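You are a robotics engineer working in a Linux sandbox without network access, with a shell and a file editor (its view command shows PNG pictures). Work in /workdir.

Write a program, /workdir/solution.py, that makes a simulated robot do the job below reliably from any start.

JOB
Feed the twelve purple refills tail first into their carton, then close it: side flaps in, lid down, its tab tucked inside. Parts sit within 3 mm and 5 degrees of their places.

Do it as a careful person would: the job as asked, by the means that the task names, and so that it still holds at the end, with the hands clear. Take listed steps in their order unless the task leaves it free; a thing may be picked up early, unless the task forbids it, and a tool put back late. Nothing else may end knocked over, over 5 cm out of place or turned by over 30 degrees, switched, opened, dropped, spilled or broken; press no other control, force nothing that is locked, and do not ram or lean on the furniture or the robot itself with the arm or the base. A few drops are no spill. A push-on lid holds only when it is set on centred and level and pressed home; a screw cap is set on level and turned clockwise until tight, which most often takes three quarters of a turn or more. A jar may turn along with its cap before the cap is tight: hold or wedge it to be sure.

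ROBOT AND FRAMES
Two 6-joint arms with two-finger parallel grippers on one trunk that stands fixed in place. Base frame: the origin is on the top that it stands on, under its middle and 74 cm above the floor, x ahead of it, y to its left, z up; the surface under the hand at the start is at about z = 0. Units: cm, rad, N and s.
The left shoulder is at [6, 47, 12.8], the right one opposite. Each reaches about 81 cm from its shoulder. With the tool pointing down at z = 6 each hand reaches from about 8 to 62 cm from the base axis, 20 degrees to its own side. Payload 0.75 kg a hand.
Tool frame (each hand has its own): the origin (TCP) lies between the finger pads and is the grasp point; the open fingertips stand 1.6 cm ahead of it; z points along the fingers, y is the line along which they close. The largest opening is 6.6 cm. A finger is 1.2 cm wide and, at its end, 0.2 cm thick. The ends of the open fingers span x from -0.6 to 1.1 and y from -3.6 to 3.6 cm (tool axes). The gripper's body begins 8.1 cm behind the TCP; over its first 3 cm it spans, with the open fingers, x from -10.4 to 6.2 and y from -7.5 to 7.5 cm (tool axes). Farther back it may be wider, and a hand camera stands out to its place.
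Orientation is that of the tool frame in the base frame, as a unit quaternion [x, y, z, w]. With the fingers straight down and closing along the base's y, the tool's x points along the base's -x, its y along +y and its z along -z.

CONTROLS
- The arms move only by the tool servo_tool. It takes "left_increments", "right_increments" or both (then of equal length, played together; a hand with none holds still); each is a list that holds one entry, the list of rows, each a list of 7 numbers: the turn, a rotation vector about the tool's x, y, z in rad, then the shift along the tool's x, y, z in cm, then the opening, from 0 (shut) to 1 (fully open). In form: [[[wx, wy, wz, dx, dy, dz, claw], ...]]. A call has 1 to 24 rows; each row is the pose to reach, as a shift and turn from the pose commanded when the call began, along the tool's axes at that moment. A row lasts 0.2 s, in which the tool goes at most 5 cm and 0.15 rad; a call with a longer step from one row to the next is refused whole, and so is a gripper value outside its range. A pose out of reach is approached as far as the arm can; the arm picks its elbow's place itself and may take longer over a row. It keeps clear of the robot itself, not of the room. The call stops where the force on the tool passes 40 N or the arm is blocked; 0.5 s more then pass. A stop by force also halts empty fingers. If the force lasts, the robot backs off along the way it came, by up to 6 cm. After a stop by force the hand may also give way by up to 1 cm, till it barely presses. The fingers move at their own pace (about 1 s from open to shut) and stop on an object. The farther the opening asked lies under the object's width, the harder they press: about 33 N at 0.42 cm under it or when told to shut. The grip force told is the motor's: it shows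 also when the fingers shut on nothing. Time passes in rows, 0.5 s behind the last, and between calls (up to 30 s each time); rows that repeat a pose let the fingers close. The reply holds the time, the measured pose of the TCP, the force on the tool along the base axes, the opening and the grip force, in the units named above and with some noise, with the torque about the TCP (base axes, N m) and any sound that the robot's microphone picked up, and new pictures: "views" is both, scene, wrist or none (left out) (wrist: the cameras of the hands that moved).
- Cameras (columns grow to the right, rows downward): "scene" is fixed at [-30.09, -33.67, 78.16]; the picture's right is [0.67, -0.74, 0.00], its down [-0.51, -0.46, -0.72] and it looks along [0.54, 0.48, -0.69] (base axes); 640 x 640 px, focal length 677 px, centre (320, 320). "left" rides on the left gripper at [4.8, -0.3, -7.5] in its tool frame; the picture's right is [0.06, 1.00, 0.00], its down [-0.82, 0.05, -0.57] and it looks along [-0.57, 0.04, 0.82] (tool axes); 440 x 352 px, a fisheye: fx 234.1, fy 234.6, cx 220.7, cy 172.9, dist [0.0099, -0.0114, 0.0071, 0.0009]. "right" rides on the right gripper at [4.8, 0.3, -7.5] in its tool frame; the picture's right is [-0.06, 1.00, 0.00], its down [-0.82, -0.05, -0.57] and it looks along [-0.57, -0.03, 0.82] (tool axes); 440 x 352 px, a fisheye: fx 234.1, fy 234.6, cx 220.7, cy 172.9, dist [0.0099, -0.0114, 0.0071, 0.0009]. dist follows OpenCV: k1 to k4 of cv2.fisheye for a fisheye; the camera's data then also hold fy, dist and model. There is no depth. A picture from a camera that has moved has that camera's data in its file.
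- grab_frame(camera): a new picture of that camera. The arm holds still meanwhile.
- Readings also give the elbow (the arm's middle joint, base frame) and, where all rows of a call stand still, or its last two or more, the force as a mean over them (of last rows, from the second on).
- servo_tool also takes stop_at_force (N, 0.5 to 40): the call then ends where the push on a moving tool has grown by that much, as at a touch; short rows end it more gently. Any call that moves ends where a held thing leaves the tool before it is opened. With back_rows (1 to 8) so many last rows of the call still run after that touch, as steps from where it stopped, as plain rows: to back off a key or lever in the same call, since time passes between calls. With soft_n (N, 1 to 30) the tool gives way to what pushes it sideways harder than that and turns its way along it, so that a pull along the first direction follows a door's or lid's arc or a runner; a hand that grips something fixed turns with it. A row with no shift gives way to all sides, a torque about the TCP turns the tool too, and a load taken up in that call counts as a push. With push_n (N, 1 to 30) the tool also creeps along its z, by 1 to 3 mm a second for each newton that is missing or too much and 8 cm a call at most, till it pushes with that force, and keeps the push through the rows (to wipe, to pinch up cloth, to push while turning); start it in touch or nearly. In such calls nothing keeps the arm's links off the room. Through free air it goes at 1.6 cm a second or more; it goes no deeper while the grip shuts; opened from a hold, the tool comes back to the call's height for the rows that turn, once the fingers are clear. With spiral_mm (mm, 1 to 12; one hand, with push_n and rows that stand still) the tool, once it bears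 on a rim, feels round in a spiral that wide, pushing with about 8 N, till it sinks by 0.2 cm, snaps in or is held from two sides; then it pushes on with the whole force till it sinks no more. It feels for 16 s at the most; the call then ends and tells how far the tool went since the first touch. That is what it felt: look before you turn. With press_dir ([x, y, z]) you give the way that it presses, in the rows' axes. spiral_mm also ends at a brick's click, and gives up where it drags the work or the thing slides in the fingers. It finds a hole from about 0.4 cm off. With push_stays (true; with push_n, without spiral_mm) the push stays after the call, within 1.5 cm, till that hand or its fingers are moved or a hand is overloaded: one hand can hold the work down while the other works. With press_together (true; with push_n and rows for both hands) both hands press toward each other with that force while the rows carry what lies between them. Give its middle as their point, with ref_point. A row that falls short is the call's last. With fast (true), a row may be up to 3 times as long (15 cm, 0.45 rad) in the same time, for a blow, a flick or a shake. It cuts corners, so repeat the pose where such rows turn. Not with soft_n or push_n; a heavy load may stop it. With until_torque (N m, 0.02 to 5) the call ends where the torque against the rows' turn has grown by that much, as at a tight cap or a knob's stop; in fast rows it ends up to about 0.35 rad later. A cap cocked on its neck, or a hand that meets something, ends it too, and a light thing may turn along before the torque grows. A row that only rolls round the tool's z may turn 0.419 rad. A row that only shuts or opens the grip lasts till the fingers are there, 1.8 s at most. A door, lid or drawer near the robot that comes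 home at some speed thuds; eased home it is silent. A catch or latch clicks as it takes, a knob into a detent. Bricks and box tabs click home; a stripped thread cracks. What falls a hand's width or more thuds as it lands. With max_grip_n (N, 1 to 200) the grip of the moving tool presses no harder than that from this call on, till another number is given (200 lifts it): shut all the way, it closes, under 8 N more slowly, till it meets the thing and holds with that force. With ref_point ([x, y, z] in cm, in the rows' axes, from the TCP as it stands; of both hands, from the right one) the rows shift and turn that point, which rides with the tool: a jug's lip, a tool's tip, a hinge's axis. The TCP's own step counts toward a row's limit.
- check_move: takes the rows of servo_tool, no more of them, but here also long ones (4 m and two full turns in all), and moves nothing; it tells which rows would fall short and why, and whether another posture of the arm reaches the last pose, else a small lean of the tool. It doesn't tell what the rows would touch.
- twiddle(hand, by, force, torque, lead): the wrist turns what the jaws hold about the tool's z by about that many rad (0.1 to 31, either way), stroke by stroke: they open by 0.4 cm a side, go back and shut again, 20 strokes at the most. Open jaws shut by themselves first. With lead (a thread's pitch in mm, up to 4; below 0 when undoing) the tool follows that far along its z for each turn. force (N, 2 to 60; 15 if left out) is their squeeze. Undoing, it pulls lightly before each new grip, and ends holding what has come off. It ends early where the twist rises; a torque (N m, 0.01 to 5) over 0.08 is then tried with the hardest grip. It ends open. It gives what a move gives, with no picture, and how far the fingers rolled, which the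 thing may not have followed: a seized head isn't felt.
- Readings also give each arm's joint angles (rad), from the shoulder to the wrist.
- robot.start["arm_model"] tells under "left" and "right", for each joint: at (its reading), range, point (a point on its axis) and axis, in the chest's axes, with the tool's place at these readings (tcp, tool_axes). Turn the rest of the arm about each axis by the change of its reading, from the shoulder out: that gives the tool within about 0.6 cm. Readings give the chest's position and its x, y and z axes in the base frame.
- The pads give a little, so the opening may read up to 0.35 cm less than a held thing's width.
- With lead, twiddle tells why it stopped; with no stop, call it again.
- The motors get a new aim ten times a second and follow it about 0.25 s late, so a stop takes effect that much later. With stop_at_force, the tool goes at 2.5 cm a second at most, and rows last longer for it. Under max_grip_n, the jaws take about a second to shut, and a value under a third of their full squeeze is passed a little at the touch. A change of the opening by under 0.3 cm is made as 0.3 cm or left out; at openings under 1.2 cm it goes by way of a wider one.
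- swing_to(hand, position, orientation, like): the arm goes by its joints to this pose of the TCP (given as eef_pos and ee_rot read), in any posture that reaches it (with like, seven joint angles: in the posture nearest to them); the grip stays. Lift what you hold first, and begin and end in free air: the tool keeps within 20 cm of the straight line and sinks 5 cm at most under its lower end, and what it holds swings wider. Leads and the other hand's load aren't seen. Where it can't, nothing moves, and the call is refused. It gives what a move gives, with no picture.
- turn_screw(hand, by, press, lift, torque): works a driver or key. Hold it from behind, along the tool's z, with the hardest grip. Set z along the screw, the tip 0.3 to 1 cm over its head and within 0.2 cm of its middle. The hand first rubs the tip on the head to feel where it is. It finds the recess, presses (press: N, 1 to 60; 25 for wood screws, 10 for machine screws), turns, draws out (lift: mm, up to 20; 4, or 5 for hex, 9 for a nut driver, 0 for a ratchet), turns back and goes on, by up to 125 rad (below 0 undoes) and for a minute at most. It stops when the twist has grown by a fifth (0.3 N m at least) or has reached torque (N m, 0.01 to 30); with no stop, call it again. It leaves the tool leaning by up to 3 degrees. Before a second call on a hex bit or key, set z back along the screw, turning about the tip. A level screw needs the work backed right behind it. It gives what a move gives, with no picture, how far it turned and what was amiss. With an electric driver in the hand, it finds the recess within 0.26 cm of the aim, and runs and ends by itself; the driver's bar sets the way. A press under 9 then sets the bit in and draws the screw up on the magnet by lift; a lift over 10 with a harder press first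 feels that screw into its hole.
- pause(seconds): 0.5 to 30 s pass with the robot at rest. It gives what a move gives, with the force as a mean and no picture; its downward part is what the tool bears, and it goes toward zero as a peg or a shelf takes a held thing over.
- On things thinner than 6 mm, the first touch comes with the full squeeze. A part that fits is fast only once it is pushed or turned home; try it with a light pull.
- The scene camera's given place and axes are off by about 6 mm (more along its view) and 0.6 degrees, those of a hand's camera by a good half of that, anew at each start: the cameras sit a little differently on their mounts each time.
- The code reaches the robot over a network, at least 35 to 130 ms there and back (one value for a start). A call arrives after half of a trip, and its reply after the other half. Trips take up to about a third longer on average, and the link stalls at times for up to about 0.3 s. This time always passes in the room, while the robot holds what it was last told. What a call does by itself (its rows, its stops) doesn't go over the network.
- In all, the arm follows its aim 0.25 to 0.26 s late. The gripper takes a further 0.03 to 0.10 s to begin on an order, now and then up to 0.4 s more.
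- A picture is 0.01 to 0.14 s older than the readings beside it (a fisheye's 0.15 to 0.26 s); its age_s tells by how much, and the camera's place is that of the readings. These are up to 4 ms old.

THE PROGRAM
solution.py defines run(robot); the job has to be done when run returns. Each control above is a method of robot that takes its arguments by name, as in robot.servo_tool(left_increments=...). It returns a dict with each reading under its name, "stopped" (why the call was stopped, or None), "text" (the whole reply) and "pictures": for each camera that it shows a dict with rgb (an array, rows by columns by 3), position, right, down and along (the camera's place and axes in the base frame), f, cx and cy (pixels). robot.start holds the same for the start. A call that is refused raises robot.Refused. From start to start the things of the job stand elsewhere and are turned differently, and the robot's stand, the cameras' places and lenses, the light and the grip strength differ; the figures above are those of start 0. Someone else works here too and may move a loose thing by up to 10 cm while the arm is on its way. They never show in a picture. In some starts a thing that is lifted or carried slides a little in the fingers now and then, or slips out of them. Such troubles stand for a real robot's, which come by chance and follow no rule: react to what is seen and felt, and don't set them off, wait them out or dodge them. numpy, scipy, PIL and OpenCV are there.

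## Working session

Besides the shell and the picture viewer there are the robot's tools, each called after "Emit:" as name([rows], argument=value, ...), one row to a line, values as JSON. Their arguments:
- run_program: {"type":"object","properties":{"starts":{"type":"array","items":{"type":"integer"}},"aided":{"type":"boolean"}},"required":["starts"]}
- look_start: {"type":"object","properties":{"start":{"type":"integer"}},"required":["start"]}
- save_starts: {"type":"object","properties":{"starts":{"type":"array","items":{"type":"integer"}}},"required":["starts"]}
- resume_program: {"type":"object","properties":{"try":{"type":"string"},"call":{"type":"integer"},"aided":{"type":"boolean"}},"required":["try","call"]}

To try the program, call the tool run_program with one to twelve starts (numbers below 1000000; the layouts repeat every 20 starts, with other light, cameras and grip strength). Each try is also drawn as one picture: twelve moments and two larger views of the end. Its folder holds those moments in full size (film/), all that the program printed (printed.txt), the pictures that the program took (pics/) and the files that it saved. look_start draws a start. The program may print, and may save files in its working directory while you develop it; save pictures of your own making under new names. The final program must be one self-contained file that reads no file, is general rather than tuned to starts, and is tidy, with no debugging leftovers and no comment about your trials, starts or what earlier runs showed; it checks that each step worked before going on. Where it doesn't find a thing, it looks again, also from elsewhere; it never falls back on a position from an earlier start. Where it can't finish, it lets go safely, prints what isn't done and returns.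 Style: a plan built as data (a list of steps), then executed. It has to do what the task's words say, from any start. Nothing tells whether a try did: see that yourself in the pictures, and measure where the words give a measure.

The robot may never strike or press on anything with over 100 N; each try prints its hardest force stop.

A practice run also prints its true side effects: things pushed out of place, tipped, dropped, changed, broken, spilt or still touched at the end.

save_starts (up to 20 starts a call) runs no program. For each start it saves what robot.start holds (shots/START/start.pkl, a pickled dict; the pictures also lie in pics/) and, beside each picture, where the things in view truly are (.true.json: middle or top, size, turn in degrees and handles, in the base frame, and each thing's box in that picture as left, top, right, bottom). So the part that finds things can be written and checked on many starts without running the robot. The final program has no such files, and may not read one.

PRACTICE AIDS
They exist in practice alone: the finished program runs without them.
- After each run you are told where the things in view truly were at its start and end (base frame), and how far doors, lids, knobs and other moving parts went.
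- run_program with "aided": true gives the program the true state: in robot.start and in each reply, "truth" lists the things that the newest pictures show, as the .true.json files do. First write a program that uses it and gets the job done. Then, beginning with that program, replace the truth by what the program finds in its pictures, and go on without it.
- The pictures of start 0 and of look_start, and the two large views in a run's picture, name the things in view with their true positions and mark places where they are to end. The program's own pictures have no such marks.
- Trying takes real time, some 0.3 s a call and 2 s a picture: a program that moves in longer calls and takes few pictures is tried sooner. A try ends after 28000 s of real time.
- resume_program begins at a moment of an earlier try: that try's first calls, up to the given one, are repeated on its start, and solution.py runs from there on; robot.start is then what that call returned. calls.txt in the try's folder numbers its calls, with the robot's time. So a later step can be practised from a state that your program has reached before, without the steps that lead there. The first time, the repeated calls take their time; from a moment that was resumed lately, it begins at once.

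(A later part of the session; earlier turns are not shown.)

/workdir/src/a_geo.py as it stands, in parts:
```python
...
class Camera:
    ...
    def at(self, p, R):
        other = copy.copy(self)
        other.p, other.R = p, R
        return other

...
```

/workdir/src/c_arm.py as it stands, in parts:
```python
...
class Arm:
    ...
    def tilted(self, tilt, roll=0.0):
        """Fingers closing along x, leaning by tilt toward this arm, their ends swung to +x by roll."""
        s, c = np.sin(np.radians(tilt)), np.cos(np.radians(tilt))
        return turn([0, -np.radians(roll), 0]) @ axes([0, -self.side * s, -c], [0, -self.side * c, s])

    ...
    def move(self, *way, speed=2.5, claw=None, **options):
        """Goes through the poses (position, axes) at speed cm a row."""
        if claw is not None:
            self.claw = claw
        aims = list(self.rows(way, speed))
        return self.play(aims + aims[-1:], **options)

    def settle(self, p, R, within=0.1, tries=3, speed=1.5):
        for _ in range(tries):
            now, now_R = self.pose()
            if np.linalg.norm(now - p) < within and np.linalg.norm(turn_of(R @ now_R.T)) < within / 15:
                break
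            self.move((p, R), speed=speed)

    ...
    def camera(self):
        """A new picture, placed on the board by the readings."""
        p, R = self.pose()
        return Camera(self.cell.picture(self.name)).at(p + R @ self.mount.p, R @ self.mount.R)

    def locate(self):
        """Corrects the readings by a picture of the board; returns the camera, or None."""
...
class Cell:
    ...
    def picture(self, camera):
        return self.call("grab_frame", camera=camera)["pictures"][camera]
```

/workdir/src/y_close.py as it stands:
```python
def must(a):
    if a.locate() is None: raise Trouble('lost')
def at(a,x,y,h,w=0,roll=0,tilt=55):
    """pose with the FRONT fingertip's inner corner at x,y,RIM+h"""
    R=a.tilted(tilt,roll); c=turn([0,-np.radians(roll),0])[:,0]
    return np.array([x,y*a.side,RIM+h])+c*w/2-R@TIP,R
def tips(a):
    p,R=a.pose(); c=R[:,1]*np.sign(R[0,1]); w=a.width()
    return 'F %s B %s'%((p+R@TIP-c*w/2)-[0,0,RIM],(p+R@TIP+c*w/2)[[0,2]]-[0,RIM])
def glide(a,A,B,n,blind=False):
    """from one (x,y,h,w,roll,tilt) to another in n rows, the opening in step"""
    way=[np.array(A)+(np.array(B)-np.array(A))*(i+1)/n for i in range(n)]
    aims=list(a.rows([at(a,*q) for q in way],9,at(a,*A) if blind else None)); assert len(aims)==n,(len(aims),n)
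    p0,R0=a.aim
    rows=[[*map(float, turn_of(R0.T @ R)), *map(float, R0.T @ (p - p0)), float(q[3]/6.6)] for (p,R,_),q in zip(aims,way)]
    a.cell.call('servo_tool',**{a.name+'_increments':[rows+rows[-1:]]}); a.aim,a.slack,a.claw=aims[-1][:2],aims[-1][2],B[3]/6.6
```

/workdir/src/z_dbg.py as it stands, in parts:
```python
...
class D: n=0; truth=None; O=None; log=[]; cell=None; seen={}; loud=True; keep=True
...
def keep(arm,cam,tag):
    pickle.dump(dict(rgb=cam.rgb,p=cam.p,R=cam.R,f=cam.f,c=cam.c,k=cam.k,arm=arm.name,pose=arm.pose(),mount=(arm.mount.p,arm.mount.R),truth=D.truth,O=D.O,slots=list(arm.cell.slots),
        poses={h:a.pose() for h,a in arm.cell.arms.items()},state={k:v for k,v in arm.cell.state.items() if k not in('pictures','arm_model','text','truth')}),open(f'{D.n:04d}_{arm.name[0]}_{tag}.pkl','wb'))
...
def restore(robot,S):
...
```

```bash
cd /workdir; for s in 1 7 8; do echo == $s; cat runs/032_start$s/close.txt; done; cat obs.py
```

```text
== 1
448 flap F [-0.66 -1.29  0.54] B [-0.66  0.54] F [-3.12 12.46  6.01] B [3.48 6.  ] w6.60 lef 112.1 lid 122.2 rig 16.3 tuc 12 [ 2.  -0.1 20.1]
459 flap F [-0.43  1.3   0.47] B [5.94 2.2 ] F [-0.43  1.3   0.47] B [5.94 2.2 ] w6.60 lef 12.9 lid 122 rig 15.9 tuc 12 [ 2.  -0.1 20.1]
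461 (-0.4, 1.35, 0.25, 4) F [-0.28  1.42  0.36] B [3.54 1.59] w4.02 lef 5.2 lid 105 rig 16 tuc 12 [ 2.  -0.1 20.1]
463 (-0.5, 1.35, 0.3, 3) F [-0.52  1.25  0.32] B [2.29 1.45] w3.03 lef 4.2 lid 80.7 rig 16.2 tuc 12 [ 2.   0.  20.1]
465 (-0.7, 1.35, 0.3, 2.4) F [-0.66  1.51  0.27] B [1.6  1.18] w2.43 lef 1.6 lid 61.8 rig 16.5 tuc 12 [ 1.9  0.  20.1]
467 (-1, 1.35, 0.3, 2.4) F [-0.85  1.3   0.25] B [1.41 1.16] w2.43 lef 1.4 lid 54.1 rig 16 tuc 12 [ 1.9 -0.1 20.1]
469 R out F [-0.88  1.28  0.28] B [1.38 1.19] w2.43 lef 1.7 lid 54 rig 15.9 tuc 12 [ 1.9 -0.1 20.2]
474 (-2.5, 1.35, 0.4, 3) F [-2.49  1.46  0.38] B [0.31 1.53] w3.03 lef 9.9 lid 40.6 rig 9.9 tuc 12 [ 1.6 -0.1 20.3]
477 (-4.1, 1.2, 0.3, 3) F [-3.9   1.02  0.37] B [-1.09  1.5 ] w3.03 lef 5.6 lid 24.6 rig 5.6 tuc 12 [ 1.6 -0.1 20.2]
480 (-4.1, 0.5, -0.7, 3) F [-4.2   0.83 -0.21] B [-1.39  0.93] w3.03 lef 3.1 lid 10.9 rig 3.1 tuc 12 [ 2.1 -0.1 20.1]
483 (-4.1, 0.5, 4.6, 3) F [-4.08  0.73 -0.14] B [-1.27  0.98] w3.03 lef 3.1 lid 11 rig 3.1 tuc 12 [ 2.1 -0.1 20.1]
490 (-1.2, 0, 4.6, 6) F [-1.41  0.03  4.73] B [4.62 4.7 ] w6.03 lef 16.1 lid 54.3 rig 16.1 tuc 12 [ 2.1 -0.1 20.1]
493 (-1.3, 0, 3.5, 6) F [-1.17  0.09  3.42] B [4.86 3.41] w6.03 lef 17.1 lid 55.9 rig 17.2 tuc 12.5 [ 2.1 -0.1 20.1]
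496 (-1.95, 0, 2.5, 6) F [-1.95 -0.06  2.63] B [4.08 2.63] w6.03 lef 17.1 lid 55.9 rig 17.2 tuc 12.5 [ 2.1 -0.1 20.1]
499 (-2.35, 0, 1.4, 6) F [-2.36  0.03  1.47] B [3.67 1.47] w6.03 lef 17.1 lid 55.9 rig 17.2 tuc 12.5 [ 2.1 -0.1 20.1]
502 (-2.5, 0, 0.3, 6) F [-2.45 -0.03  0.3 ] B [3.58 0.28] w6.03 lef 17.1 lid 55.9 rig 17.2 tuc 12.5 [ 2.1 -0.1 20.1]
504 (-2.3, 0, -0.6, 6) F [-2.51  0.03 -0.55] B [ 3.52 -0.54] w6.03 lef 17.1 lid 55.9 rig 17.2 tuc 12.5 [ 2.1 -0.1 20.1]
506 (-1.7, 0, -0.6, 6) F [-2.14  0.11 -0.82] B [ 3.89 -0.8 ] w6.03 lef 17.4 lid 56.2 rig 17.4 tuc 12.5 [ 2.3 -0.1 20.1]
508 (-1.7, 0, 0.3, 6) F [-1.94 -0.01 -0.01] B [4.09 0.02] w6.03 lef 18.6 lid 57.8 rig 18.6 tuc 12.5 [ 2.5 -0.1 20.1]
510 (-1.6, 0, 1.2, 6) F [-1.8  -0.01  0.86] B [4.23 0.89] w6.03 lef 18.7 lid 58 rig 18.7 tuc 12.5 [ 2.  -0.1 20.1]
512 (-1.6, 0, 1.2, 4.2) F [-1.63 -0.05  1.09] B [2.54 1.13] w4.17 lef 18.7 lid 58 rig 18.7 tuc 12.5 [ 2.  -0.1 20.1]
514 (-1.6, 0, 1.2, 2.4) F [-1.38 -0.05  1.25] B [1.08 1.26] w2.46 lef 18.4 lid 57.5 rig 18.4 tuc 12.5 [ 1.5 -0.1 20.3]
516 (-1.6, 0, 0.7, 2.4) F [-1.47 -0.    1.04] B [0.93 1.06] w2.40 lef 13 lid 48.5 rig 13 tuc -0 [ 1.5 -0.1 20.2]
518 (-1.6, 0, 0.2, 2.4) F [-1.47 -0.1   0.99] B [0.96 1.01] w2.43 lef 12.5 lid 47.5 rig 12.5 tuc -0 [ 1.6 -0.1 20.2]
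520 (-2.6, 0, 0.3, 2.4) F [-1.7   0.05  1.02] B [0.73 1.04] w2.43 lef 12.9 lid 48.2 rig 12.9 tuc -0 [ 1.3  0.  20.3]
522 (-2.6, 0, -0.2, 2.4) F [-1.7  -0.06  1.  ] B [0.76 1.02] w2.46 lef 12.3 lid 47 rig 12.3 tuc -0 [ 1.4 -0.1 20.3]
524 (-2.6, 0, 4, 2.4) F [-2.75 -0.08  2.97] B [-0.38  2.97] w2.37 lef 11 lid 43.9 rig 11 tuc 0 [ 2.1  0.  20.1]
== 7
431 flap F [-0.54 -1.44  0.47] B [-0.54  0.47] F [-3.06 12.92  4.94] B [3.54 4.92] w6.60 lef 112.1 lid 121.8 rig 10.8 tuc 12 [ 2.  -0.1 20.1]
442 flap F [-0.2   1.43  0.35] B [6.18 2.03] F [-0.2   1.43  0.35] B [6.18 2.03] w6.60 lef -0 lid 121.5 rig 9.8 tuc 12 [ 2.   0.  20.1]
444 (-0.4, 1.35, 0.25, 4) F [-0.26  1.49  0.35] B [3.52 1.58] w3.98 lef -0 lid 103.2 rig 9.6 tuc 12 [ 1.9  0.  20.1]
446 (-0.5, 1.35, 0.3, 3) F [-0.55  1.3   0.46] B [2.37 1.66] w3.16 lef 1.3 lid 84 rig 9.4 tuc 12 [ 1.9 -0.1 20.2]
448 (-0.7, 1.35, 0.3, 2.4) F [-0.66  1.27  0.42] B [1.61 1.33] w2.45 lef 1 lid 65.6 rig 10 tuc 12 [ 1.8 -0.1 20.2]
450 (-1, 1.35, 0.3, 2.4) F [-1.05  1.47  0.38] B [1.22 1.32] w2.45 lef -0 lid 57.8 rig 8.5 tuc 12 [ 1.6  0.  20.2]
452 R out F [-1.1   1.46  0.37] B [1.17 1.31] w2.45 lef -0 lid 57.6 rig 18.4 tuc 12 [ 1.5  0.  20.2]
457 (-2.5, 1.35, 0.4, 3) F [-1.82  1.37  0.37] B [1.08 1.55] w3.13 lef -0 lid 66.8 rig 29.3 tuc 12 [ 1.4  0.  20.3]
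460 (-4.1, 1.2, 0.3, 3) F [-2.37  1.41  0.4 ] B [0.6 1.6] w3.20 lef 1.3 lid 62.3 rig 24.3 tuc 12 [ 1.   0.  20.4]
463 (-4.1, 0.5, -0.7, 3) F [-2.39  1.42  0.35] B [0.57 1.54] w3.20 lef 3.7 lid 14.6 rig 3.7 tuc 12 [ 1.5 -0.1 20.3]
466 (-4.1, 0.5, 4.6, 3) F [-4.67  1.15  0.07] B [-1.81  1.22] w3.09 lef 3.1 lid 10.9 rig 3.1 tuc 12 [ 2.1 -0.1 20.1]
471 (-1.2, 0, 4.6, 6) F [-1.11 -0.05  4.69] B [4.87 4.7 ] w5.98 lef 18.8 lid 58.1 rig 18.8 tuc 12 [ 2.1 -0.1 20.1]
474 (-1.3, 0, 3.5, 6) F [-1.27 -0.03  3.65] B [4.71 3.65] w5.98 lef 18.8 lid 58.1 rig 18.8 tuc 12 [ 2.1 -0.1 20.1]
477 (-1.95, 0, 2.5, 6) F [-1.84 -0.11  2.49] B [4.14 2.5 ] w5.98 lef 18.8 lid 58.1 rig 18.8 tuc 12 [ 2.1 -0.1 20.1]
480 (-2.35, 0, 1.4, 6) F [-2.45  0.14  1.37] B [3.53 1.33] w5.98 lef 18.8 lid 58.1 rig 18.8 tuc 12 [ 2.1 -0.1 20.1]
483 (-2.5, 0, 0.3, 6) F [-2.4  -0.01  0.32] B [3.58 0.34] w5.98 lef 18.8 lid 58.1 rig 18.8 tuc 12 [ 2.1 -0.1 20.1]
485 (-2.3, 0, -0.6, 6) F [-2.61 -0.04 -0.59] B [ 3.37 -0.59] w5.98 lef 18.8 lid 58.1 rig 18.8 tuc 12 [ 2.1 -0.1 20.1]
487 (-1.7, 0, -0.6, 6) F [-2.08  0.08 -0.78] B [ 3.9  -0.78] w5.98 lef 19 lid 58.4 rig 19 tuc 12 [ 2.3 -0.1 20.1]
489 (-1.7, 0, 0.3, 6) F [-2.    0.04 -0.18] B [ 3.98 -0.17] w5.98 lef 20.6 lid 60.2 rig 20.6 tuc 12 [ 2.4 -0.1 20.1]
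491 (-1.6, 0, 1.2, 6) F [-1.87 -0.02  0.73] B [4.11 0.73] w5.98 lef 20.7 lid 60.4 rig 20.8 tuc 12 [ 1.9 -0.1 20.1]
493 (-1.6, 0, 1.2, 4.2) F [-1.71 -0.23  1.07] B [2.47 1.07] w4.18 lef 21.3 lid 61 rig 21.3 tuc 12 [ 2.  -0.1 20.1]
495 (-1.6, 0, 1.2, 2.4) F [-1.23 -0.08  1.1 ] B [1.22 1.1 ] w2.45 lef 21 lid 60.6 rig 21 tuc 12 [ 1.4  0.1 20.3]
497 (-1.6, 0, 0.7, 2.4) F [-1.29 -0.14  1.08] B [1.15 1.09] w2.45 lef 20.2 lid 59.6 rig 20.2 tuc 12 [ 1.4  0.  20.3]
499 (-1.6, 0, 0.2, 2.4) F [-1.18 -0.22  0.89] B [1.23 0.9 ] w2.41 lef 13.7 lid 49.9 rig 13.7 tuc -0 [ 1.5 -0.1 20.2]
501 (-2.6, 0, 0.3, 2.4) F [-1.41 -0.17  0.96] B [1.   0.97] w2.41 lef 14.1 lid 50.7 rig 14.1 tuc -0 [ 1.3  0.  20.3]
503 (-2.6, 0, -0.2, 2.4) F [-1.45 -0.2   0.93] B [1.   0.95] w2.45 lef 13.4 lid 49.5 rig 13.4 tuc -0 [ 1.3  0.  20.3]
505 (-2.6, 0, 4, 2.4) F [-2.82 -0.15  3.01] B [-0.44  3.02] w2.38 lef 11.8 lid 45.7 rig 11.8 tuc 0 [ 2.1  0.  20.1]
== 8
449 flap F [-0.84 -1.38  0.35] B [-0.84  0.35] F [-3.51 12.47  5.61] B [3.08 5.7 ] w6.59 lef 112.1 lid 123.1 rig 3.9 tuc 12 [ 2.   0.  20.1]
460 flap F [-0.57  1.46  0.3 ] B [5.79 2.02] F [-0.57  1.46  0.3 ] B [5.79 2.02] w6.59 lef 7.9 lid 122.9 rig 4.5 tuc 12 [ 2.   0.  20.1]
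462 (-0.4, 1.35, 0.25, 4) F [-0.12  1.42  0.39] B [3.71 1.63] w4.03 lef 9.1 lid 105 rig 4.7 tuc 12 [ 2.   0.  20.1]
464 (-0.5, 1.35, 0.3, 3) F [-0.52  1.33  0.33] B [2.3  1.47] w3.04 lef 5.5 lid 79.3 rig 5.1 tuc 12 [ 2.   0.  20.1]
466 (-0.7, 1.35, 0.3, 2.4) F [-0.63  1.36  0.32] B [1.63 1.24] w2.44 lef 5.9 lid 62.3 rig 5.5 tuc 12 [ 1.9  0.  20.1]
468 (-1, 1.35, 0.3, 2.4) F [-1.11  1.37  0.32] B [1.15 1.23] w2.44 lef 6.1 lid 46.7 rig 5.9 tuc 12 [ 1.9  0.  20.1]
470 R out F [-1.14  1.38  0.31] B [1.12 1.22] w2.44 lef 5 lid 45.1 rig 11.5 tuc 12 [ 1.9  0.  20.1]
475 (-2.5, 1.35, 0.4, 3) F [-2.44  1.25  0.4 ] B [0.38 1.54] w3.04 lef 9.2 lid 38.6 rig 9.2 tuc 12 [ 1.8  0.  20.2]
478 (-4.1, 1.2, 0.3, 3) F [-4.16  1.26  0.46] B [-1.35  1.61] w3.04 lef 5.1 lid 22.3 rig 5.1 tuc 12 [ 2.   0.  20.1]
481 (-4.1, 0.5, -0.7, 3) F [-4.12  0.6  -0.9 ] B [-1.29  0.22] w3.04 lef 1.4 lid -0 rig 1.4 tuc 12 [ 2.   0.  20.1]
484 (-4.1, 0.5, 4.6, 3) F [-4.28  0.31  4.41] B [-1.47  5.59] w3.04 lef 12.7 lid 47.9 rig 12.7 tuc 12 [ 2.   0.  20.1]
488 (-1.2, 0, 4.6, 6) F [-1.33  0.06  4.77] B [4.72 4.72] w6.05 lef 12.7 lid 47.9 rig 12.7 tuc 12 [ 2.   0.  20.1]
491 (-1.3, 0, 3.5, 6) F [-1.18 -0.09  3.75] B [4.87 3.76] w6.05 lef 12 lid 46 rig 12 tuc 16.2 [ 2.1  0.  20.1]
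494 (-1.95, 0, 2.5, 6) F [-1.9   0.04  2.58] B [4.15 2.61] w6.05 lef 7.6 lid 32.6 rig 7.6 tuc 25.2 [ 2.   0.  20.1]
497 (-2.35, 0, 1.4, 6) F [-2.47 -0.08  1.43] B [3.58 1.41] w6.05 lef 4.4 lid 17.9 rig 4.4 tuc 25.2 [ 2.   0.  20.1]
500 (-2.5, 0, 0.3, 6) F [-2.52 -0.06  0.38] B [3.53 0.39] w6.05 lef 2.1 lid 4.5 rig 2.1 tuc 25.3 [ 2.   0.  20.1]
502 (-2.3, 0, -0.6, 6) F [-2.61 -0.06 -0.15] B [ 3.44 -0.22] w6.05 lef 1.5 lid 0.2 rig 1.5 tuc 32.6 [ 2.  -0.1 20.1]
504 (-1.7, 0, -0.6, 6) F [-2.37 -0.12 -0.15] B [ 3.7  -0.19] w6.07 lef 1.5 lid 0.7 rig 1.5 tuc 38 [ 2.2 -0.1 20.1]
506 (-1.7, 0, 0.3, 6) F [-2.05  0.04  0.06] B [4.   0.05] w6.05 lef 1.6 lid 1.1 rig 1.6 tuc 40.2 [ 2.5  0.1 20.1]
508 (-1.6, 0, 1.2, 6) F [-1.82  0.09  0.81] B [4.23 0.8 ] w6.05 lef 2.5 lid 7.6 rig 2.5 tuc 20 [ 2.  -0.1 20.1]
510 (-1.6, 0, 1.2, 4.2) F [-1.55  0.02  1.08] B [2.63 1.09] w4.18 lef 3.2 lid 11.6 rig 3.2 tuc 19.8 [ 2.  -0.1 20.1]
512 (-1.6, 0, 1.2, 2.4) F [-1.57 -0.01  1.17] B [0.82 1.18] w2.39 lef 3.5 lid 13.3 rig 3.5 tuc 19.7 [ 2.  -0.1 20.1]
514 (-1.6, 0, 0.7, 2.4) F [-1.61  0.06  0.74] B [0.78 0.74] w2.39 lef 2.4 lid 7 rig 2.4 tuc 19.6 [ 2.  -0.1 20.1]
516 (-1.6, 0, 0.2, 2.4) F [-1.59  0.01  0.26] B [0.8  0.25] w2.39 lef 1.4 lid -0 rig 1.4 tuc 19.5 [ 2.  -0.1 20.1]
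518 (-2.6, 0, 0.3, 2.4) F [-2.59  0.02  0.28] B [-0.2   0.28] w2.39 lef 1.5 lid 0.7 rig 1.5 tuc 19.4 [ 2.  -0.1 20.1]
520 (-2.6, 0, -0.2, 2.4) F [-2.59 -0.03  0.19] B [-0.2   0.19] w2.39 lef 1.4 lid -0 rig 1.4 tuc 19.3 [ 2.   0.  20.1]
522 (-2.6, 0, 4, 2.4) F [-2.7   0.03  3.77] B [-0.31  3.77] w2.39 lef 9.1 lid 38.2 rig 9.1 tuc 19.3 [ 2.  -0.1 20.1]
exec(open('/workdir/lib.py').read())
run=sys.argv[1]; ims=[]
for f in sorted(glob.glob(f'runs/{run}/*_obs.pkl'))[int(sys.argv[2]) if len(sys.argv)>2 else 0:][:20]:
    d=load(f); im=ortho(d['cam'],[0,0,20.1],[1,0,0],[0,0,-1],(-5.5,4),(-4.5,2),.025,.7)
    ims.append(label(im,f.split('/')[-1][:4]))
grid(ims,4)
```

```bash
cd /workdir; sed -n 476,492p runs/032_start1/calls.txt | cut -c1-260; python3 obs.py 032_start1
```

```text
476 554.2 s grab_frame
477 554.3 s grab_frame
478 555.9 s servo_tool
479 556.0 s grab_frame
480 556.1 s grab_frame
481 557.1 s servo_tool
482 557.1 s grab_frame
483 557.3 s grab_frame
484 559.7 s servo_tool
485 559.8 s grab_frame
486 560.8 s servo_tool
487 561.9 s servo_tool
488 562.8 s servo_tool
489 562.9 s grab_frame
490 563.0 s grab_frame
491 565.2 s servo_tool
492 565.3 s grab_frame
```

View /workdir/v/a.png

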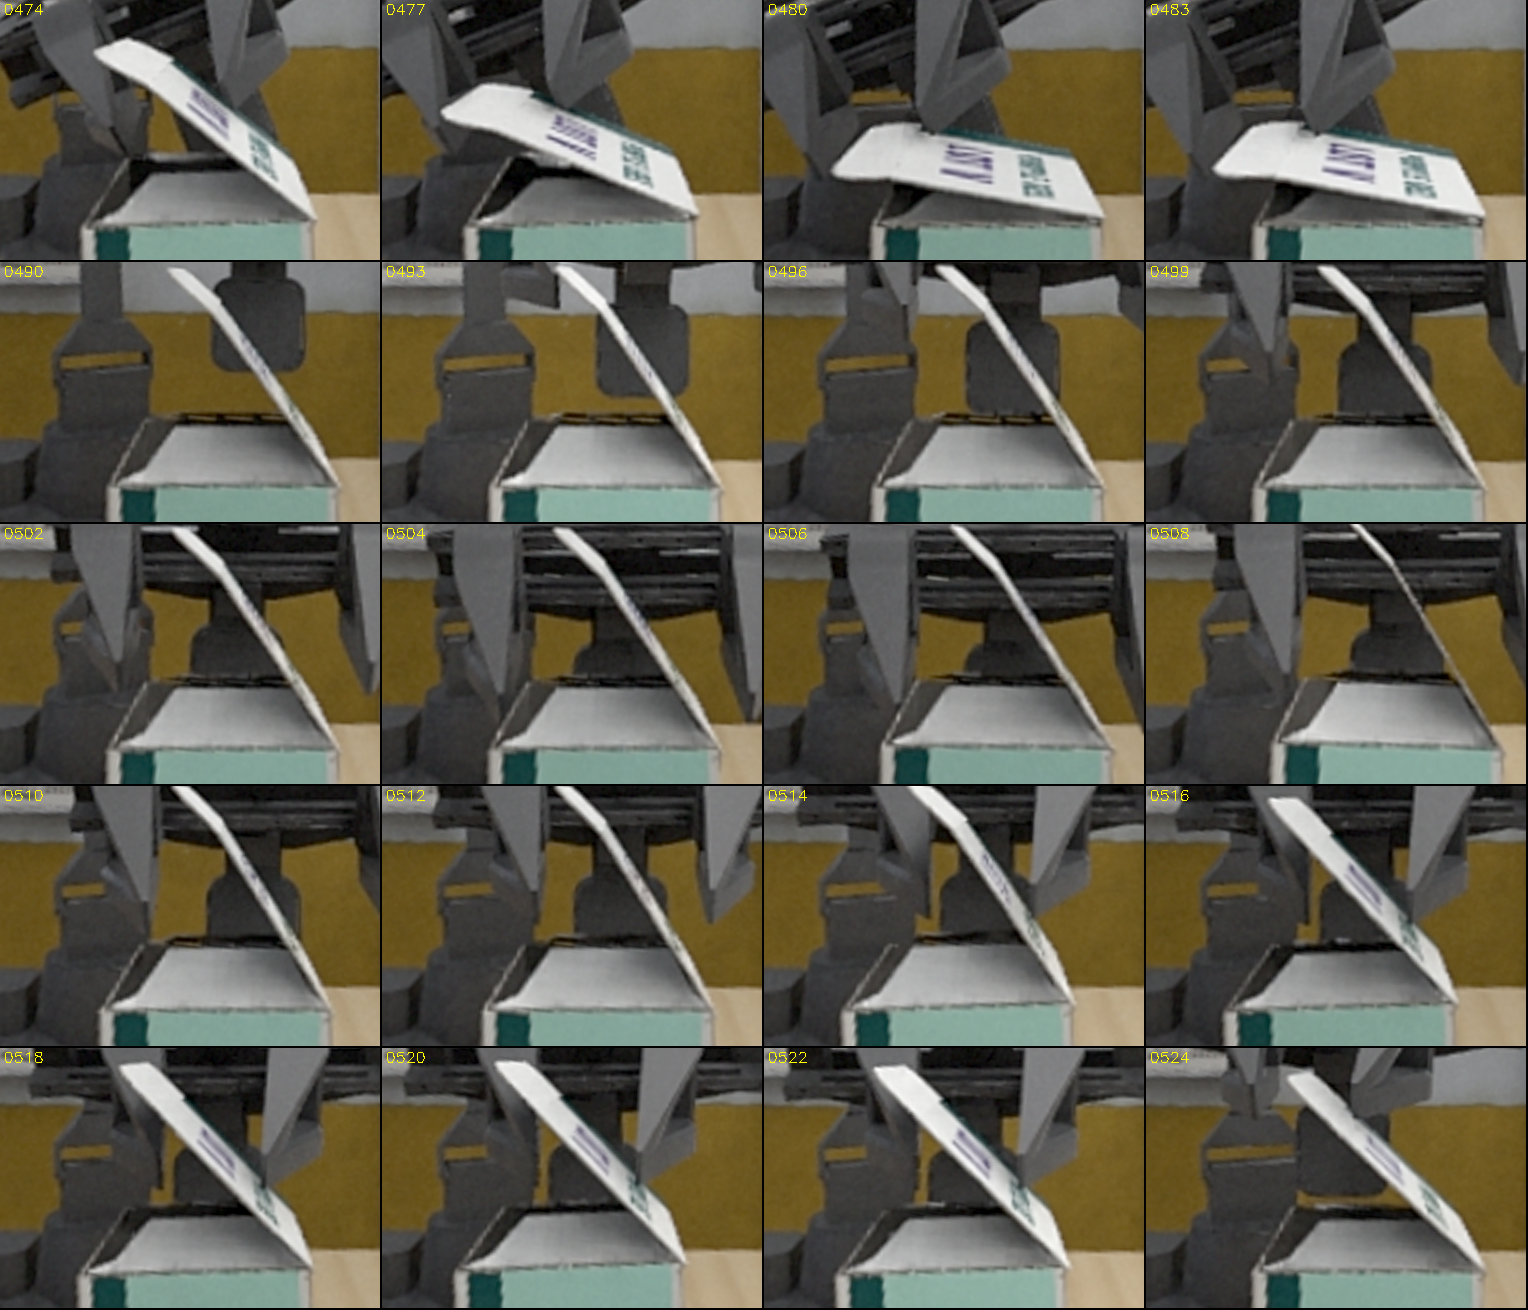

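```bash
cd /workdir; cat runs/029_start0/printed.txt; echo; cat runs/028_start0/printed.txt; echo; cat runs/027_start0/printed.txt | cut -c1-150
```

```text
515 (-1.2, 0, 4.6, 6) F [-1.28 -0.04  4.5 ] B [4.76 4.47] w6.04 lid 47.8 tuc 12 [ 2.1  0.  20.1]
518 (-1.3, 0, 3.5, 6) F [-1.19  0.02  3.79] B [4.85 3.79] w6.04 lid 47.2 tuc 20.4 [ 2.1  0.  20.1]
521 (-1.95, 0, 2.5, 6) F [-1.91 -0.08  2.43] B [4.13 2.45] w6.04 lid 30.4 tuc 26.4 [ 2.1  0.  20.1]
524 (-2.35, 0, 1.4, 6) F [-2.44 -0.04  1.41] B [3.6 1.4] w6.04 lid 17.1 tuc 26.5 [ 2.1  0.  20.1]
527 (-2.5, 0, 0.3, 6) F [-2.63  0.11  0.25] B [3.41 0.26] w6.04 lid 3.2 tuc 26.5 [ 2.1  0.  20.1]
529 (-2.3, 0, -0.6, 6) F [-2.71 -0.22 -0.17] B [ 3.33 -0.22] w6.04 lid 0.4 tuc 34.3 [ 2.1  0.  20.1]
531 (-1.7, 0, -0.6, 6) F [-2.49 -0.19 -0.21] B [ 3.55 -0.24] w6.04 lid 1.6 tuc 45.1 [ 2.3  0.  20.1]
533 (-1.7, 0, 0.3, 6) F [-2.04 -0.04  0.14] B [4.   0.14] w6.04 lid 3.9 tuc 56.8 [ 2.5  0.1 20.1]
535 (-1.6, 0, 1.2, 6) F [-1.78 -0.08  0.93] B [4.26 0.93] w6.04 lid 16.4 tuc 82.2 [ 2.5  0.  20.1]
537 (-1.6, 0, 1.2, 4.2) F [-1.62 -0.18  1.17] B [2.54 1.18] w4.16 lid 22.2 tuc 96.5 [ 2.4  0.  20.1]
539 (-1.6, 0, 1.2, 2.4) F [-1.66 -0.16  1.15] B [0.72 1.16] w2.38 lid 24 tuc 100 [ 2.3  0.  20.1]
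541 (-1.6, 0, 0.7, 2.4) F [-1.82 -0.11  0.77] B [0.59 0.77] w2.41 lid 17.2 tuc 100 [ 2.2  0.  20.1]
543 (-1.6, 0, 0.2, 2.4) F [-1.8  -0.2   0.48] B [0.61 0.49] w2.41 lid 8.2 tuc 98.6 [ 2.3  0.  20.1]
545 (-2.6, 0, 0.3, 2.4) F [-2.58 -0.19  0.42] B [-0.17  0.42] w2.41 lid 5.8 tuc 96.8 [ 2.   0.  20.1]
547 (-2.6, 0, -0.2, 2.4) F [-2.83 -0.14  0.21] B [-0.45  0.21] w2.38 lid -0 tuc 91.6 [ 2.   0.  20.1]
549 (-2.6, 0, 4, 2.4) F [-2.88 -0.1   3.81] B [-0.5  3.8] w2.38 lid 0 tuc 91.5 [ 2.   0.  20.1]

498 (-2.5, 1.35, 0.4, 3) F [-2.48  1.31  0.32] B [0.39 1.49] w3.10 lid 39.9 tuc 12 [ 1.6  0.  20.3]
501 (-4.1, 1.2, 0.3, 3) F [-4.22  1.15  0.53] B [-1.35  1.7 ] w3.10 lid 23.5 tuc 12 [ 1.6  0.  20.2]
504 (-4.1, 0.5, -0.7, 3) F [-4.34  0.59 -0.74] B [-1.46  0.41] w3.10 lid 0.6 tuc 12 [ 2.1  0.  20.1]
507 (-4.1, 0.5, 4.6, 3) F [-3.52  0.31  4.64] B [-0.66  5.82] w3.10 lid 47.8 tuc 12 [ 2.1  0.  20.1]
512 (-1.3, 0, 4.5, 3) F [-1.29  0.04  4.41] B [1.58 5.57] w3.10 lid 47.8 tuc 12 [ 2.1  0.  20.1]
515 (-1.3, 0, 3.5, 3) F [-1.28  0.03  3.76] B [1.6 4.9] w3.10 lid 50.4 tuc 34.9 [ 2.2  0.  20.1]
518 (-2.05, 0, 2.5, 3) F [-2.15 -0.23  2.5 ] B [0.73 3.66] w3.10 lid 30.7 tuc 32.7 [ 2.1  0.  20.1]
521 (-2.5, 0, 1.3, 3) F [-2.69  0.08  1.21] B [0.18 2.37] w3.10 lid 15.5 tuc 30.9 [ 2.1  0.  20.1]
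524 (-2.65, 0, 0.2, 3) F [-2.83 -0.02  0.29] B [0.06 1.42] w3.10 lid 5.3 tuc 30.6 [ 2.1  0.  20.1]
526 (-2.7, 0, -0.7, 3) F [-2.85 -0.1  -0.78] B [0.03 0.38] w3.10 lid 0.5 tuc 22.9 [ 2.1  0.  20.1]
528 (-2.33, 0, -0.55, 2.2) F [-2.9  -0.15 -0.59] B [-0.73  0.3 ] w2.34 lid -0 tuc 12.9 [ 2.2 -0.1 20.1]
530 (-2.33, 0, 0.95, 2.2) F [-2.53 -0.02  0.67] B [-0.46  1.52] w2.24 lid 24.3 tuc 33.5 [ 2.   0.  20.1]
532 (-1.56, 0, 1.12, 1.3) F [-1.66 -0.04  2.05] B [-0.32  2.6 ] w1.45 lid 39.8 tuc 9.8 [ 2.   0.  20.1]
534 (-1.56, 0, 0.7, 1.3) F [-1.21 -0.02  1.26] B [-0.06  1.73] w1.25 lid 34 tuc -0 [ 2.  -0.1 20.1]
536 (-1.56, 0, 0.3, 1.3) F [-1.19 -0.02  1.25] B [-0.04  1.73] w1.25 lid 33.6 tuc -0 [ 2.  -0.1 20.1]
538 (-2.5, 0, 0.4, 1.3) F [-1.62  0.11  1.31] B [-0.43  1.81] w1.29 lid 35 tuc -0 [ 1.6  0.1 20.2]
540 (-2.5, 0, -0.4, 1.3) F [-1.98 -0.1   1.09] B [-0.6   1.66] w1.49 lid 30.9 tuc -0 [ 1.4 -0.1 20.3]
[541] STOP stopped in row 4 (left hand): the held thing left the tool; the comman
542 (-2.6, 0, 4, 1.3) F [-2.48  0.05  2.12] B [-1.26  2.62] w1.32 lid 34.8 tuc 9 [ 2.1  0.  20.1]

498 (-2.5, 1.35, 0.4, 2.6, 22) F [-2.43  1.22  0.52] B [-0.1   1.47] w2.51 lef 7.1 lid 31.2 rig 7.2 tuc 12 [ 1.6  0.  20.3]
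501 (-3.9, 1.35, 0.4, 3.2, 10) F [-3.92  1.33  0.49] B [-0.87  1.05] w3.10 lef 3.1 lid 11.2 rig 3.1 tuc 12 [ 2.1  0.  20.1]
504 (-3.9, 0.5, -0.3, 3.2, 10) F [-3.97  0.58 -0.15] B [-0.91  0.37] w3.10 lef 1.4 lid -0 rig 1.4 tuc 12 [ 2.1  0.  20.1]
507 (-3.9, 0.5, 3.6, 3.2, 20) F [-3.38  0.56  3.22] B [-0.48  4.31] w3.10 lef 11.8 lid 45.6 rig 11.8 tuc 12 [ 2.1  0.  20.1]
510 (-1.9, 0, 3.6, 2.4, 20) F [-2.17 -0.07  3.6 ] B [0.19 4.46] w2.51 lef 11.8 lid 45.6 rig 11.8 tuc 12 [ 2.1  0.  20.1]
513 (-2, 0, 2.6, 2.4, 20) F [-1.87 -0.1   2.76] B [0.49 3.6 ] w2.51 lef 11.8 lid 45.6 rig 11.8 tuc 12 [ 2.1  0.  20.1]
516 (-2.5, 0, 1.4, 2.4, 20) F [-2.79  0.01  1.36] B [-0.43  2.22] w2.51 lef 8 lid 34.3 rig 8 tuc 12 [ 2.1  0.  20.1]
519 (-2.7, 0, 0.1, 2.4, 20) F [-2.92 -0.02  0.18] B [-0.56  1.03] w2.51 lef 3.4 lid 12.6 rig 3.4 tuc 12 [ 2.1  0.  20.1]
522 (-2.6, 0, -0.6, 2.4, 20) F [-2.86 -0.04 -0.49] B [-0.5   0.37] w2.51 lef 1.4 lid -0 rig 1.4 tuc 0.3 [ 2.3  0.  20.1]
525 (-2.1, 0, -0.6, 2.4, 20) F [-2.61 -0.05 -0.45] B [-0.26  0.41] w2.51 lef 1.4 lid -0 rig 1.4 tuc 0.3 [ 2.6 -0.1 20.1]
528 (-2.1, 0, 0.2, 2.4, 20) F [-2.31 -0.   -0.43] B [0.1  0.45] w2.57 lef 1.4 lid 0.1 rig 1.4 tuc 0.4 [ 2.8  0.  20.1]
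531 (-2, 0, 1, 2.4, 12) F [-1.18  0.2   1.7 ] B [1.21 2.21] w2.44 lef 23.7 lid 63.4 rig 23.7 tuc 49.8 [ 1.9  0.  20.1]
534 (-1.6, 0, 1.1, 2.4, 5) F [-1.59 -0.36  0.71] B [0.87 1.  ] w2.48 lef 16.4 lid 61.2 rig 21.8 tuc 45.1 [ 1.4 -0.1 20.3]
537 (-1.6, 0, 0.7, 2.4, 5) F [-1.28  0.44  0.92] B [1.19 1.05] w2.48 lef 19.8 lid 59.3 rig 19.9 tuc 45 [ 1.4  0.1 20.3]
540 (-1.6, 0, 0.3, 2.4, 5) F [-1.29  0.16  0.58] B [1.18 0.82] w2.48 lef 6.4 lid 57.9 rig 18.8 tuc 44.8 [ 1.4 -0.1 20.3]
543 (-2.4, 0, 0.2, 2.4, 5) F [-1.46  0.1   0.67] B [1.01 0.9 ] w2.48 lef 5.9 lid 42.8 rig 10.7 tuc 2.4 [ 1.  -0.2 20.3]
546 (-2.4, 0, -0.2, 2.4, 5) F [-2.12 -0.12  0.49] B [0.97 0.75] w3.10 lef 9.2 lid 35.5 rig 8.3 tuc -0 [ 0.9 -0.4 20.3]
[547] STOP stopped in row 5 (left hand): the held thing left the tool; the comman
549 (-2.6, 0, 3, 2.4, 5) F [-1.37  0.26  0.88] B [1.1  1.11] w2.48 lef 11.4 lid 44.9 rig 11.4 tuc -0 [-0.3 -0.1 20.3]
```

```bash
cd /workdir; ls runs/032_start*/state*; for s in 1:432 7:414 8:434; do grep "^${s#*:} " runs/032_start${s%:*}/calls.txt;  grep "^$((${s#*:}-1)) " runs/032_start${s%:*}/calls.txt; tail -1 runs/032_start${s%:*}/calls.txt; done; head -3 runs/032_start1/calls.txt
cat > src/e25.py <<'E'
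def run(robot):
    D.loud=False; D.keep=False
    cell=restore(robot,S); L,Rr=cell.arms.values(); T=68
    _c=robot.servo_tool
    def see(tag,loc=True,obs=False):
        if loc: L.locate()
        if obs: keep(Rr,Rr.camera(),'obs')
        elif not loc: cell.picture('scene')
    for a in (L,Rr):
        a.move(([0,14*a.side,27],a.tilted(T)),claw=1); must(a)
    def flap(a,x,w,roll):
        P=lambda y,h: at(a,x,y,h,w,roll,T)
        a.move(P(6,2),claw=1); must(a); a.move(P(5,1.3),claw=w/6.6); a.locate(); a.settle(*P(5,1.3),.2,2)
        a.move(P(2.3,1.3),P(1.5,.9),speed=.5); a.locate(); a.settle(*P(1.4,.35),.1,3); a.locate(); see('flap '+tips(a),False)
    flap(Rr,-.7,0,25); flap(L,-.4,6.6,15)
    q=(-.4,1.35,.25,6.6,15,T)
    for n in ((-.4,1.35,.25,4,18,T),(-.5,1.35,.3,3,22,T),(-.7,1.35,.3,2.4,22,T),(-1,1.35,.3,2.4,22,T)):
        glide(L,q,n,6); q=n; see(str(n[:4]))
    Rr.move(at(Rr,-1,2.5,.5,0,25,T),at(Rr,-1.5,6,1,0,25,T),speed=.6); see('R out')
    Rr.move(([0,-7.5,19],Rr.tilted(85)),claw=1); Rr.locate()
    for *n,mode in ((-2.5,1.35,.4,3,22,'l'),(-4.1,1.2,.3,3,22,'l'),(-4.1,.5,-.7,3,22,'l'),(-4.1,.5,4.6,3,22,'l')):
        n=(*n,T); glide(L,q,n,6,mode=='b'); q=n; print(D.n,cell.state['text'][:900] if n[1]<1.3 else '')
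        see(str(n[:4]),mode in ('l','s'),True); print(tips(L))
E
./st.sh 032_start1 432; ./mk.sh a_geo.py b_board.py c_arm.py z_dbg.py y_close.py s_state.py e25.py
```

```text
runs/032_start1/state_432.txt
runs/032_start1/state_488.txt
runs/032_start7/state_414.txt
runs/032_start7/state_469.txt
runs/032_start8/state_434.txt
runs/032_start8/state_486.txt
432 514.2 s grab_frame
431 514.1 s servo_tool
527 598.6 s grab_frame
414 517.9 s grab_frame
413 517.8 s servo_tool
508 604.9 s grab_frame
434 509.9 s grab_frame
433 509.8 s servo_tool
525 589.3 s grab_frame
1 2.6 s servo_tool
2 4.2 s servo_tool
3 6.0 s swing_to
```

Emit:
resume_program(try="032_start1", call=432, aided=true)

```text
start 1: the program ran to its end; ended at 556 s after 51 calls; force stops 0; side effects: dozen lid is still touched; picture: runs/033_start1/film.png
truly, at the start (base frame, cm): purple ink refill middle [14.8, 14.0, 10.3], turned -180.0 degrees; purple ink refill middle [22.8, 14.0, 10.3], turned -180.0 degrees; purple ink refill middle [14.8, 18.5, 10.3], turned -180.0 degrees; purple ink refill middle [22.8, 18.5, 10.3], turned -180.0 degrees; purple ink refill middle [14.8, 23.0, 10.3], turned -180.0 degrees; purple ink refill middle [22.8, 23.0, 10.3], turned -180.0 degrees; purple ink refill middle [14.8, -13.0, 10.3], turned -180.0 degrees; purple ink refill middle [22.8, -13.0, 10.3], turned -180.0 degrees; purple ink refill middle [14.8, -17.5, 10.3], turned -180.0 degrees; purple ink refill middle [22.8, -17.5, 10.3], turned -180.0 degrees; purple ink refill middle [14.8, -22.0, 10.3], turned -180.0 degrees; purple ink refill middle [22.8, -22.0, 10.3], turned -180.0 degrees; purple ink carton tuck tab middle [23.4, 0.5, 24.1], turned to 12.0 degrees (shut 100.0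, open 0.0); purple ink carton lid middle [22.0, 0.5, 21.7], turned to 122.0 degrees (shut 0.0, open 150.0); purple ink carton left flap middle [18.9, 3.6, 21.1], turned to 112.0 degrees (shut 0.0, open 140.0); purple ink carton right flap middle [19.0, -2.7, 21.0], turned to 118.0 degrees (shut 0.0, open 140.0)
truly, at the end (base frame, cm): purple ink refill middle [17.4, -0.7, 10.5], turned -175.0 degrees; purple ink refill middle [17.5, 1.8, 10.5], turned -177.0 degrees; purple ink carton tuck tab middle [16.4, 0.5, 21.8], turned to 12.0 degrees (shut 100.0, open 0.0); purple ink carton left flap middle [19.0, 2.2, 20.3], turned to 4.6 degrees (shut 0.0, open 140.0); purple ink carton lid middle [19.1, 0.5, 21.0], turned to 19.6 degrees (shut 0.0, open 150.0); purple ink carton right flap middle [19.0, -1.1, 20.3], turned to 4.6 degrees (shut 0.0, open 140.0); purple ink refill carton middle [18.8, 0.5, 10.7], turned -90.0 degrees; refill packing board middle [18.8, 0.5, 3.5], turned -90.0 degrees; refill carton leaflet middle [42.3, -3.3, 13.3], turned -80.0 degrees
truly, parts that move: purple ink carton tuck tab turns from 100 (shut) to 0 (open) degrees: 12 at the start, 12 to 12 on the way, 12 at the end; purple ink carton lid turns from 0 (shut) to 150 (open) degrees: 122 at the start, 19.5 to 124.2 on the way, 19.6 at the end; purple ink carton left flap turns from 0 (shut) to 140 (open) degrees: 112 at the start, 2.6 to 112.1 on the way, 4.6 at the end; purple ink carton right flap turns from 0 (shut) to 140 (open) degrees: 118 at the start, 1.8 to 118.1 on the way, 4.6 at the end
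_force: 0.0
left_joint angles: [1.333, -0.182, 0.0, 2.267, 2.648, 0.155, -0.016]
left_elbow: [6.1, 46.61, 43.4]
right_eef_pos: [20.09, -7.71, 19.11]
right_ee_rot: [0.535, 0.5, 0.499, -0.463]
right_wrist_force: [-1.2, 0.9, 1.1]
right_ft_torque: [0.0, -0.06, -0.02]
right_grip_width: 6.6
right_gripper_force: 0.0
right_joint angles: [0.993, -0.08, 0.0, 2.506, 2.471, 0.894, 0.417]
right_elbow: [7.91, -44.11, 43.21]
left joints allow a turn about the tool's z of: [2.967, 0.0]
chest position: [-0.01, 0.02, 12.82]
chest axes: [[1.0, 0.0, 0.0], [0.0, 1.0, 0.0], [0.0, 0.0, 1.0]]
F [-4.01  1.08  0.32] B [-1.19  1.45]
478 clock: 555.0
left_eef_pos: [15.15, 2.85, 21.26]
left_ee_rot: [-0.485, 0.67, -0.502, -0.253]
left_wrist_force: [2.5, -5.2, -0.5]
left_ft_torque: [-0.06, 0.04, -0.03]
left_grip_width: 3.03
left_gripper_force: 0.0
left_joint angles: [1.335, -0.182, 0.0, 2.267, 2.658, 0.155, -0.028]
left_elbow: [6.1, 46.61, 43.4]
left hand out of reach, approached as far as the arm can: row 1 (row 1: the arm would meet the robot's body; short by 0.8 cm and 0.017 rad)
right_eef_pos: [20.1, -7.72, 19.1]
right_ee_rot: [0.535, 0.501, 0.499, -0.464]
right_wrist_force: [-1.1, 0.9, 1.1]
right_ft_torque: [0.0, -0.05, -0.03]
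right_grip_width: 6.6
right_gripper_force: 0.1
right_joint angles: [0.993, -0.08, 0.0, 2.506, 2.471, 0.894, 0.417]
right_elbow: [7.91, -44.11, 43.21]
left joints allow a turn about the tool's z of: [2.967, 0.0]
chest position: [-0.01, 0.02, 12.82]
chest axes: [[1.0, 0.0, 0.0], [0.0, 1.0, 0.0], [0
F [-4.01  1.09  0.34] B [-1.2   1.47]
481 clock: 556.0
left_eef_pos: [15.14, 2.85, 21.26]
left_ee_rot: [-0.485, 0.67, -0.501, -0.254]
left_wrist_force: [1.7, -4.3, 0.1]
left_ft_torque: [-0.06, 0.02, -0.06]
left_grip_width: 3.03
left_gripper_force: 0.0
left_joint angles: [1.335, -0.182, 0.0, 2.267, 2.66, 0.155, -0.028]
left_elbow: [6.1, 46.61, 43.4]
left hand out of reach, approached as far as the arm can: row 1 (row 1: the arm would meet the robot's body; short by 0.8 cm and 0.0 rad)
right_eef_pos: [20.1, -7.73, 19.08]
right_ee_rot: [0.535, 0.5, 0.499, -0.463]
right_wrist_force: [-0.3, 0.2, 1.9]
right_ft_torque: [0.06, -0.11, -0.03]
right_grip_width: 6.6
right_gripper_force: 0.0
right_joint angles: [0.993, -0.08, 0.0, 2.508, 2.471, 0.894, 0.417]
right_elbow: [7.91, -44.11, 43.21]
left joints allow a turn about the tool's z of: [2.967, 0.0]
chest position: [-0.01, 0.02, 12.82]
chest axes: [[1.0, 0.0, 0.0], [0.0, 1.0, 0.0], [0.0, 
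F [-4.02  1.09  0.35] B [-1.2   1.48]
```

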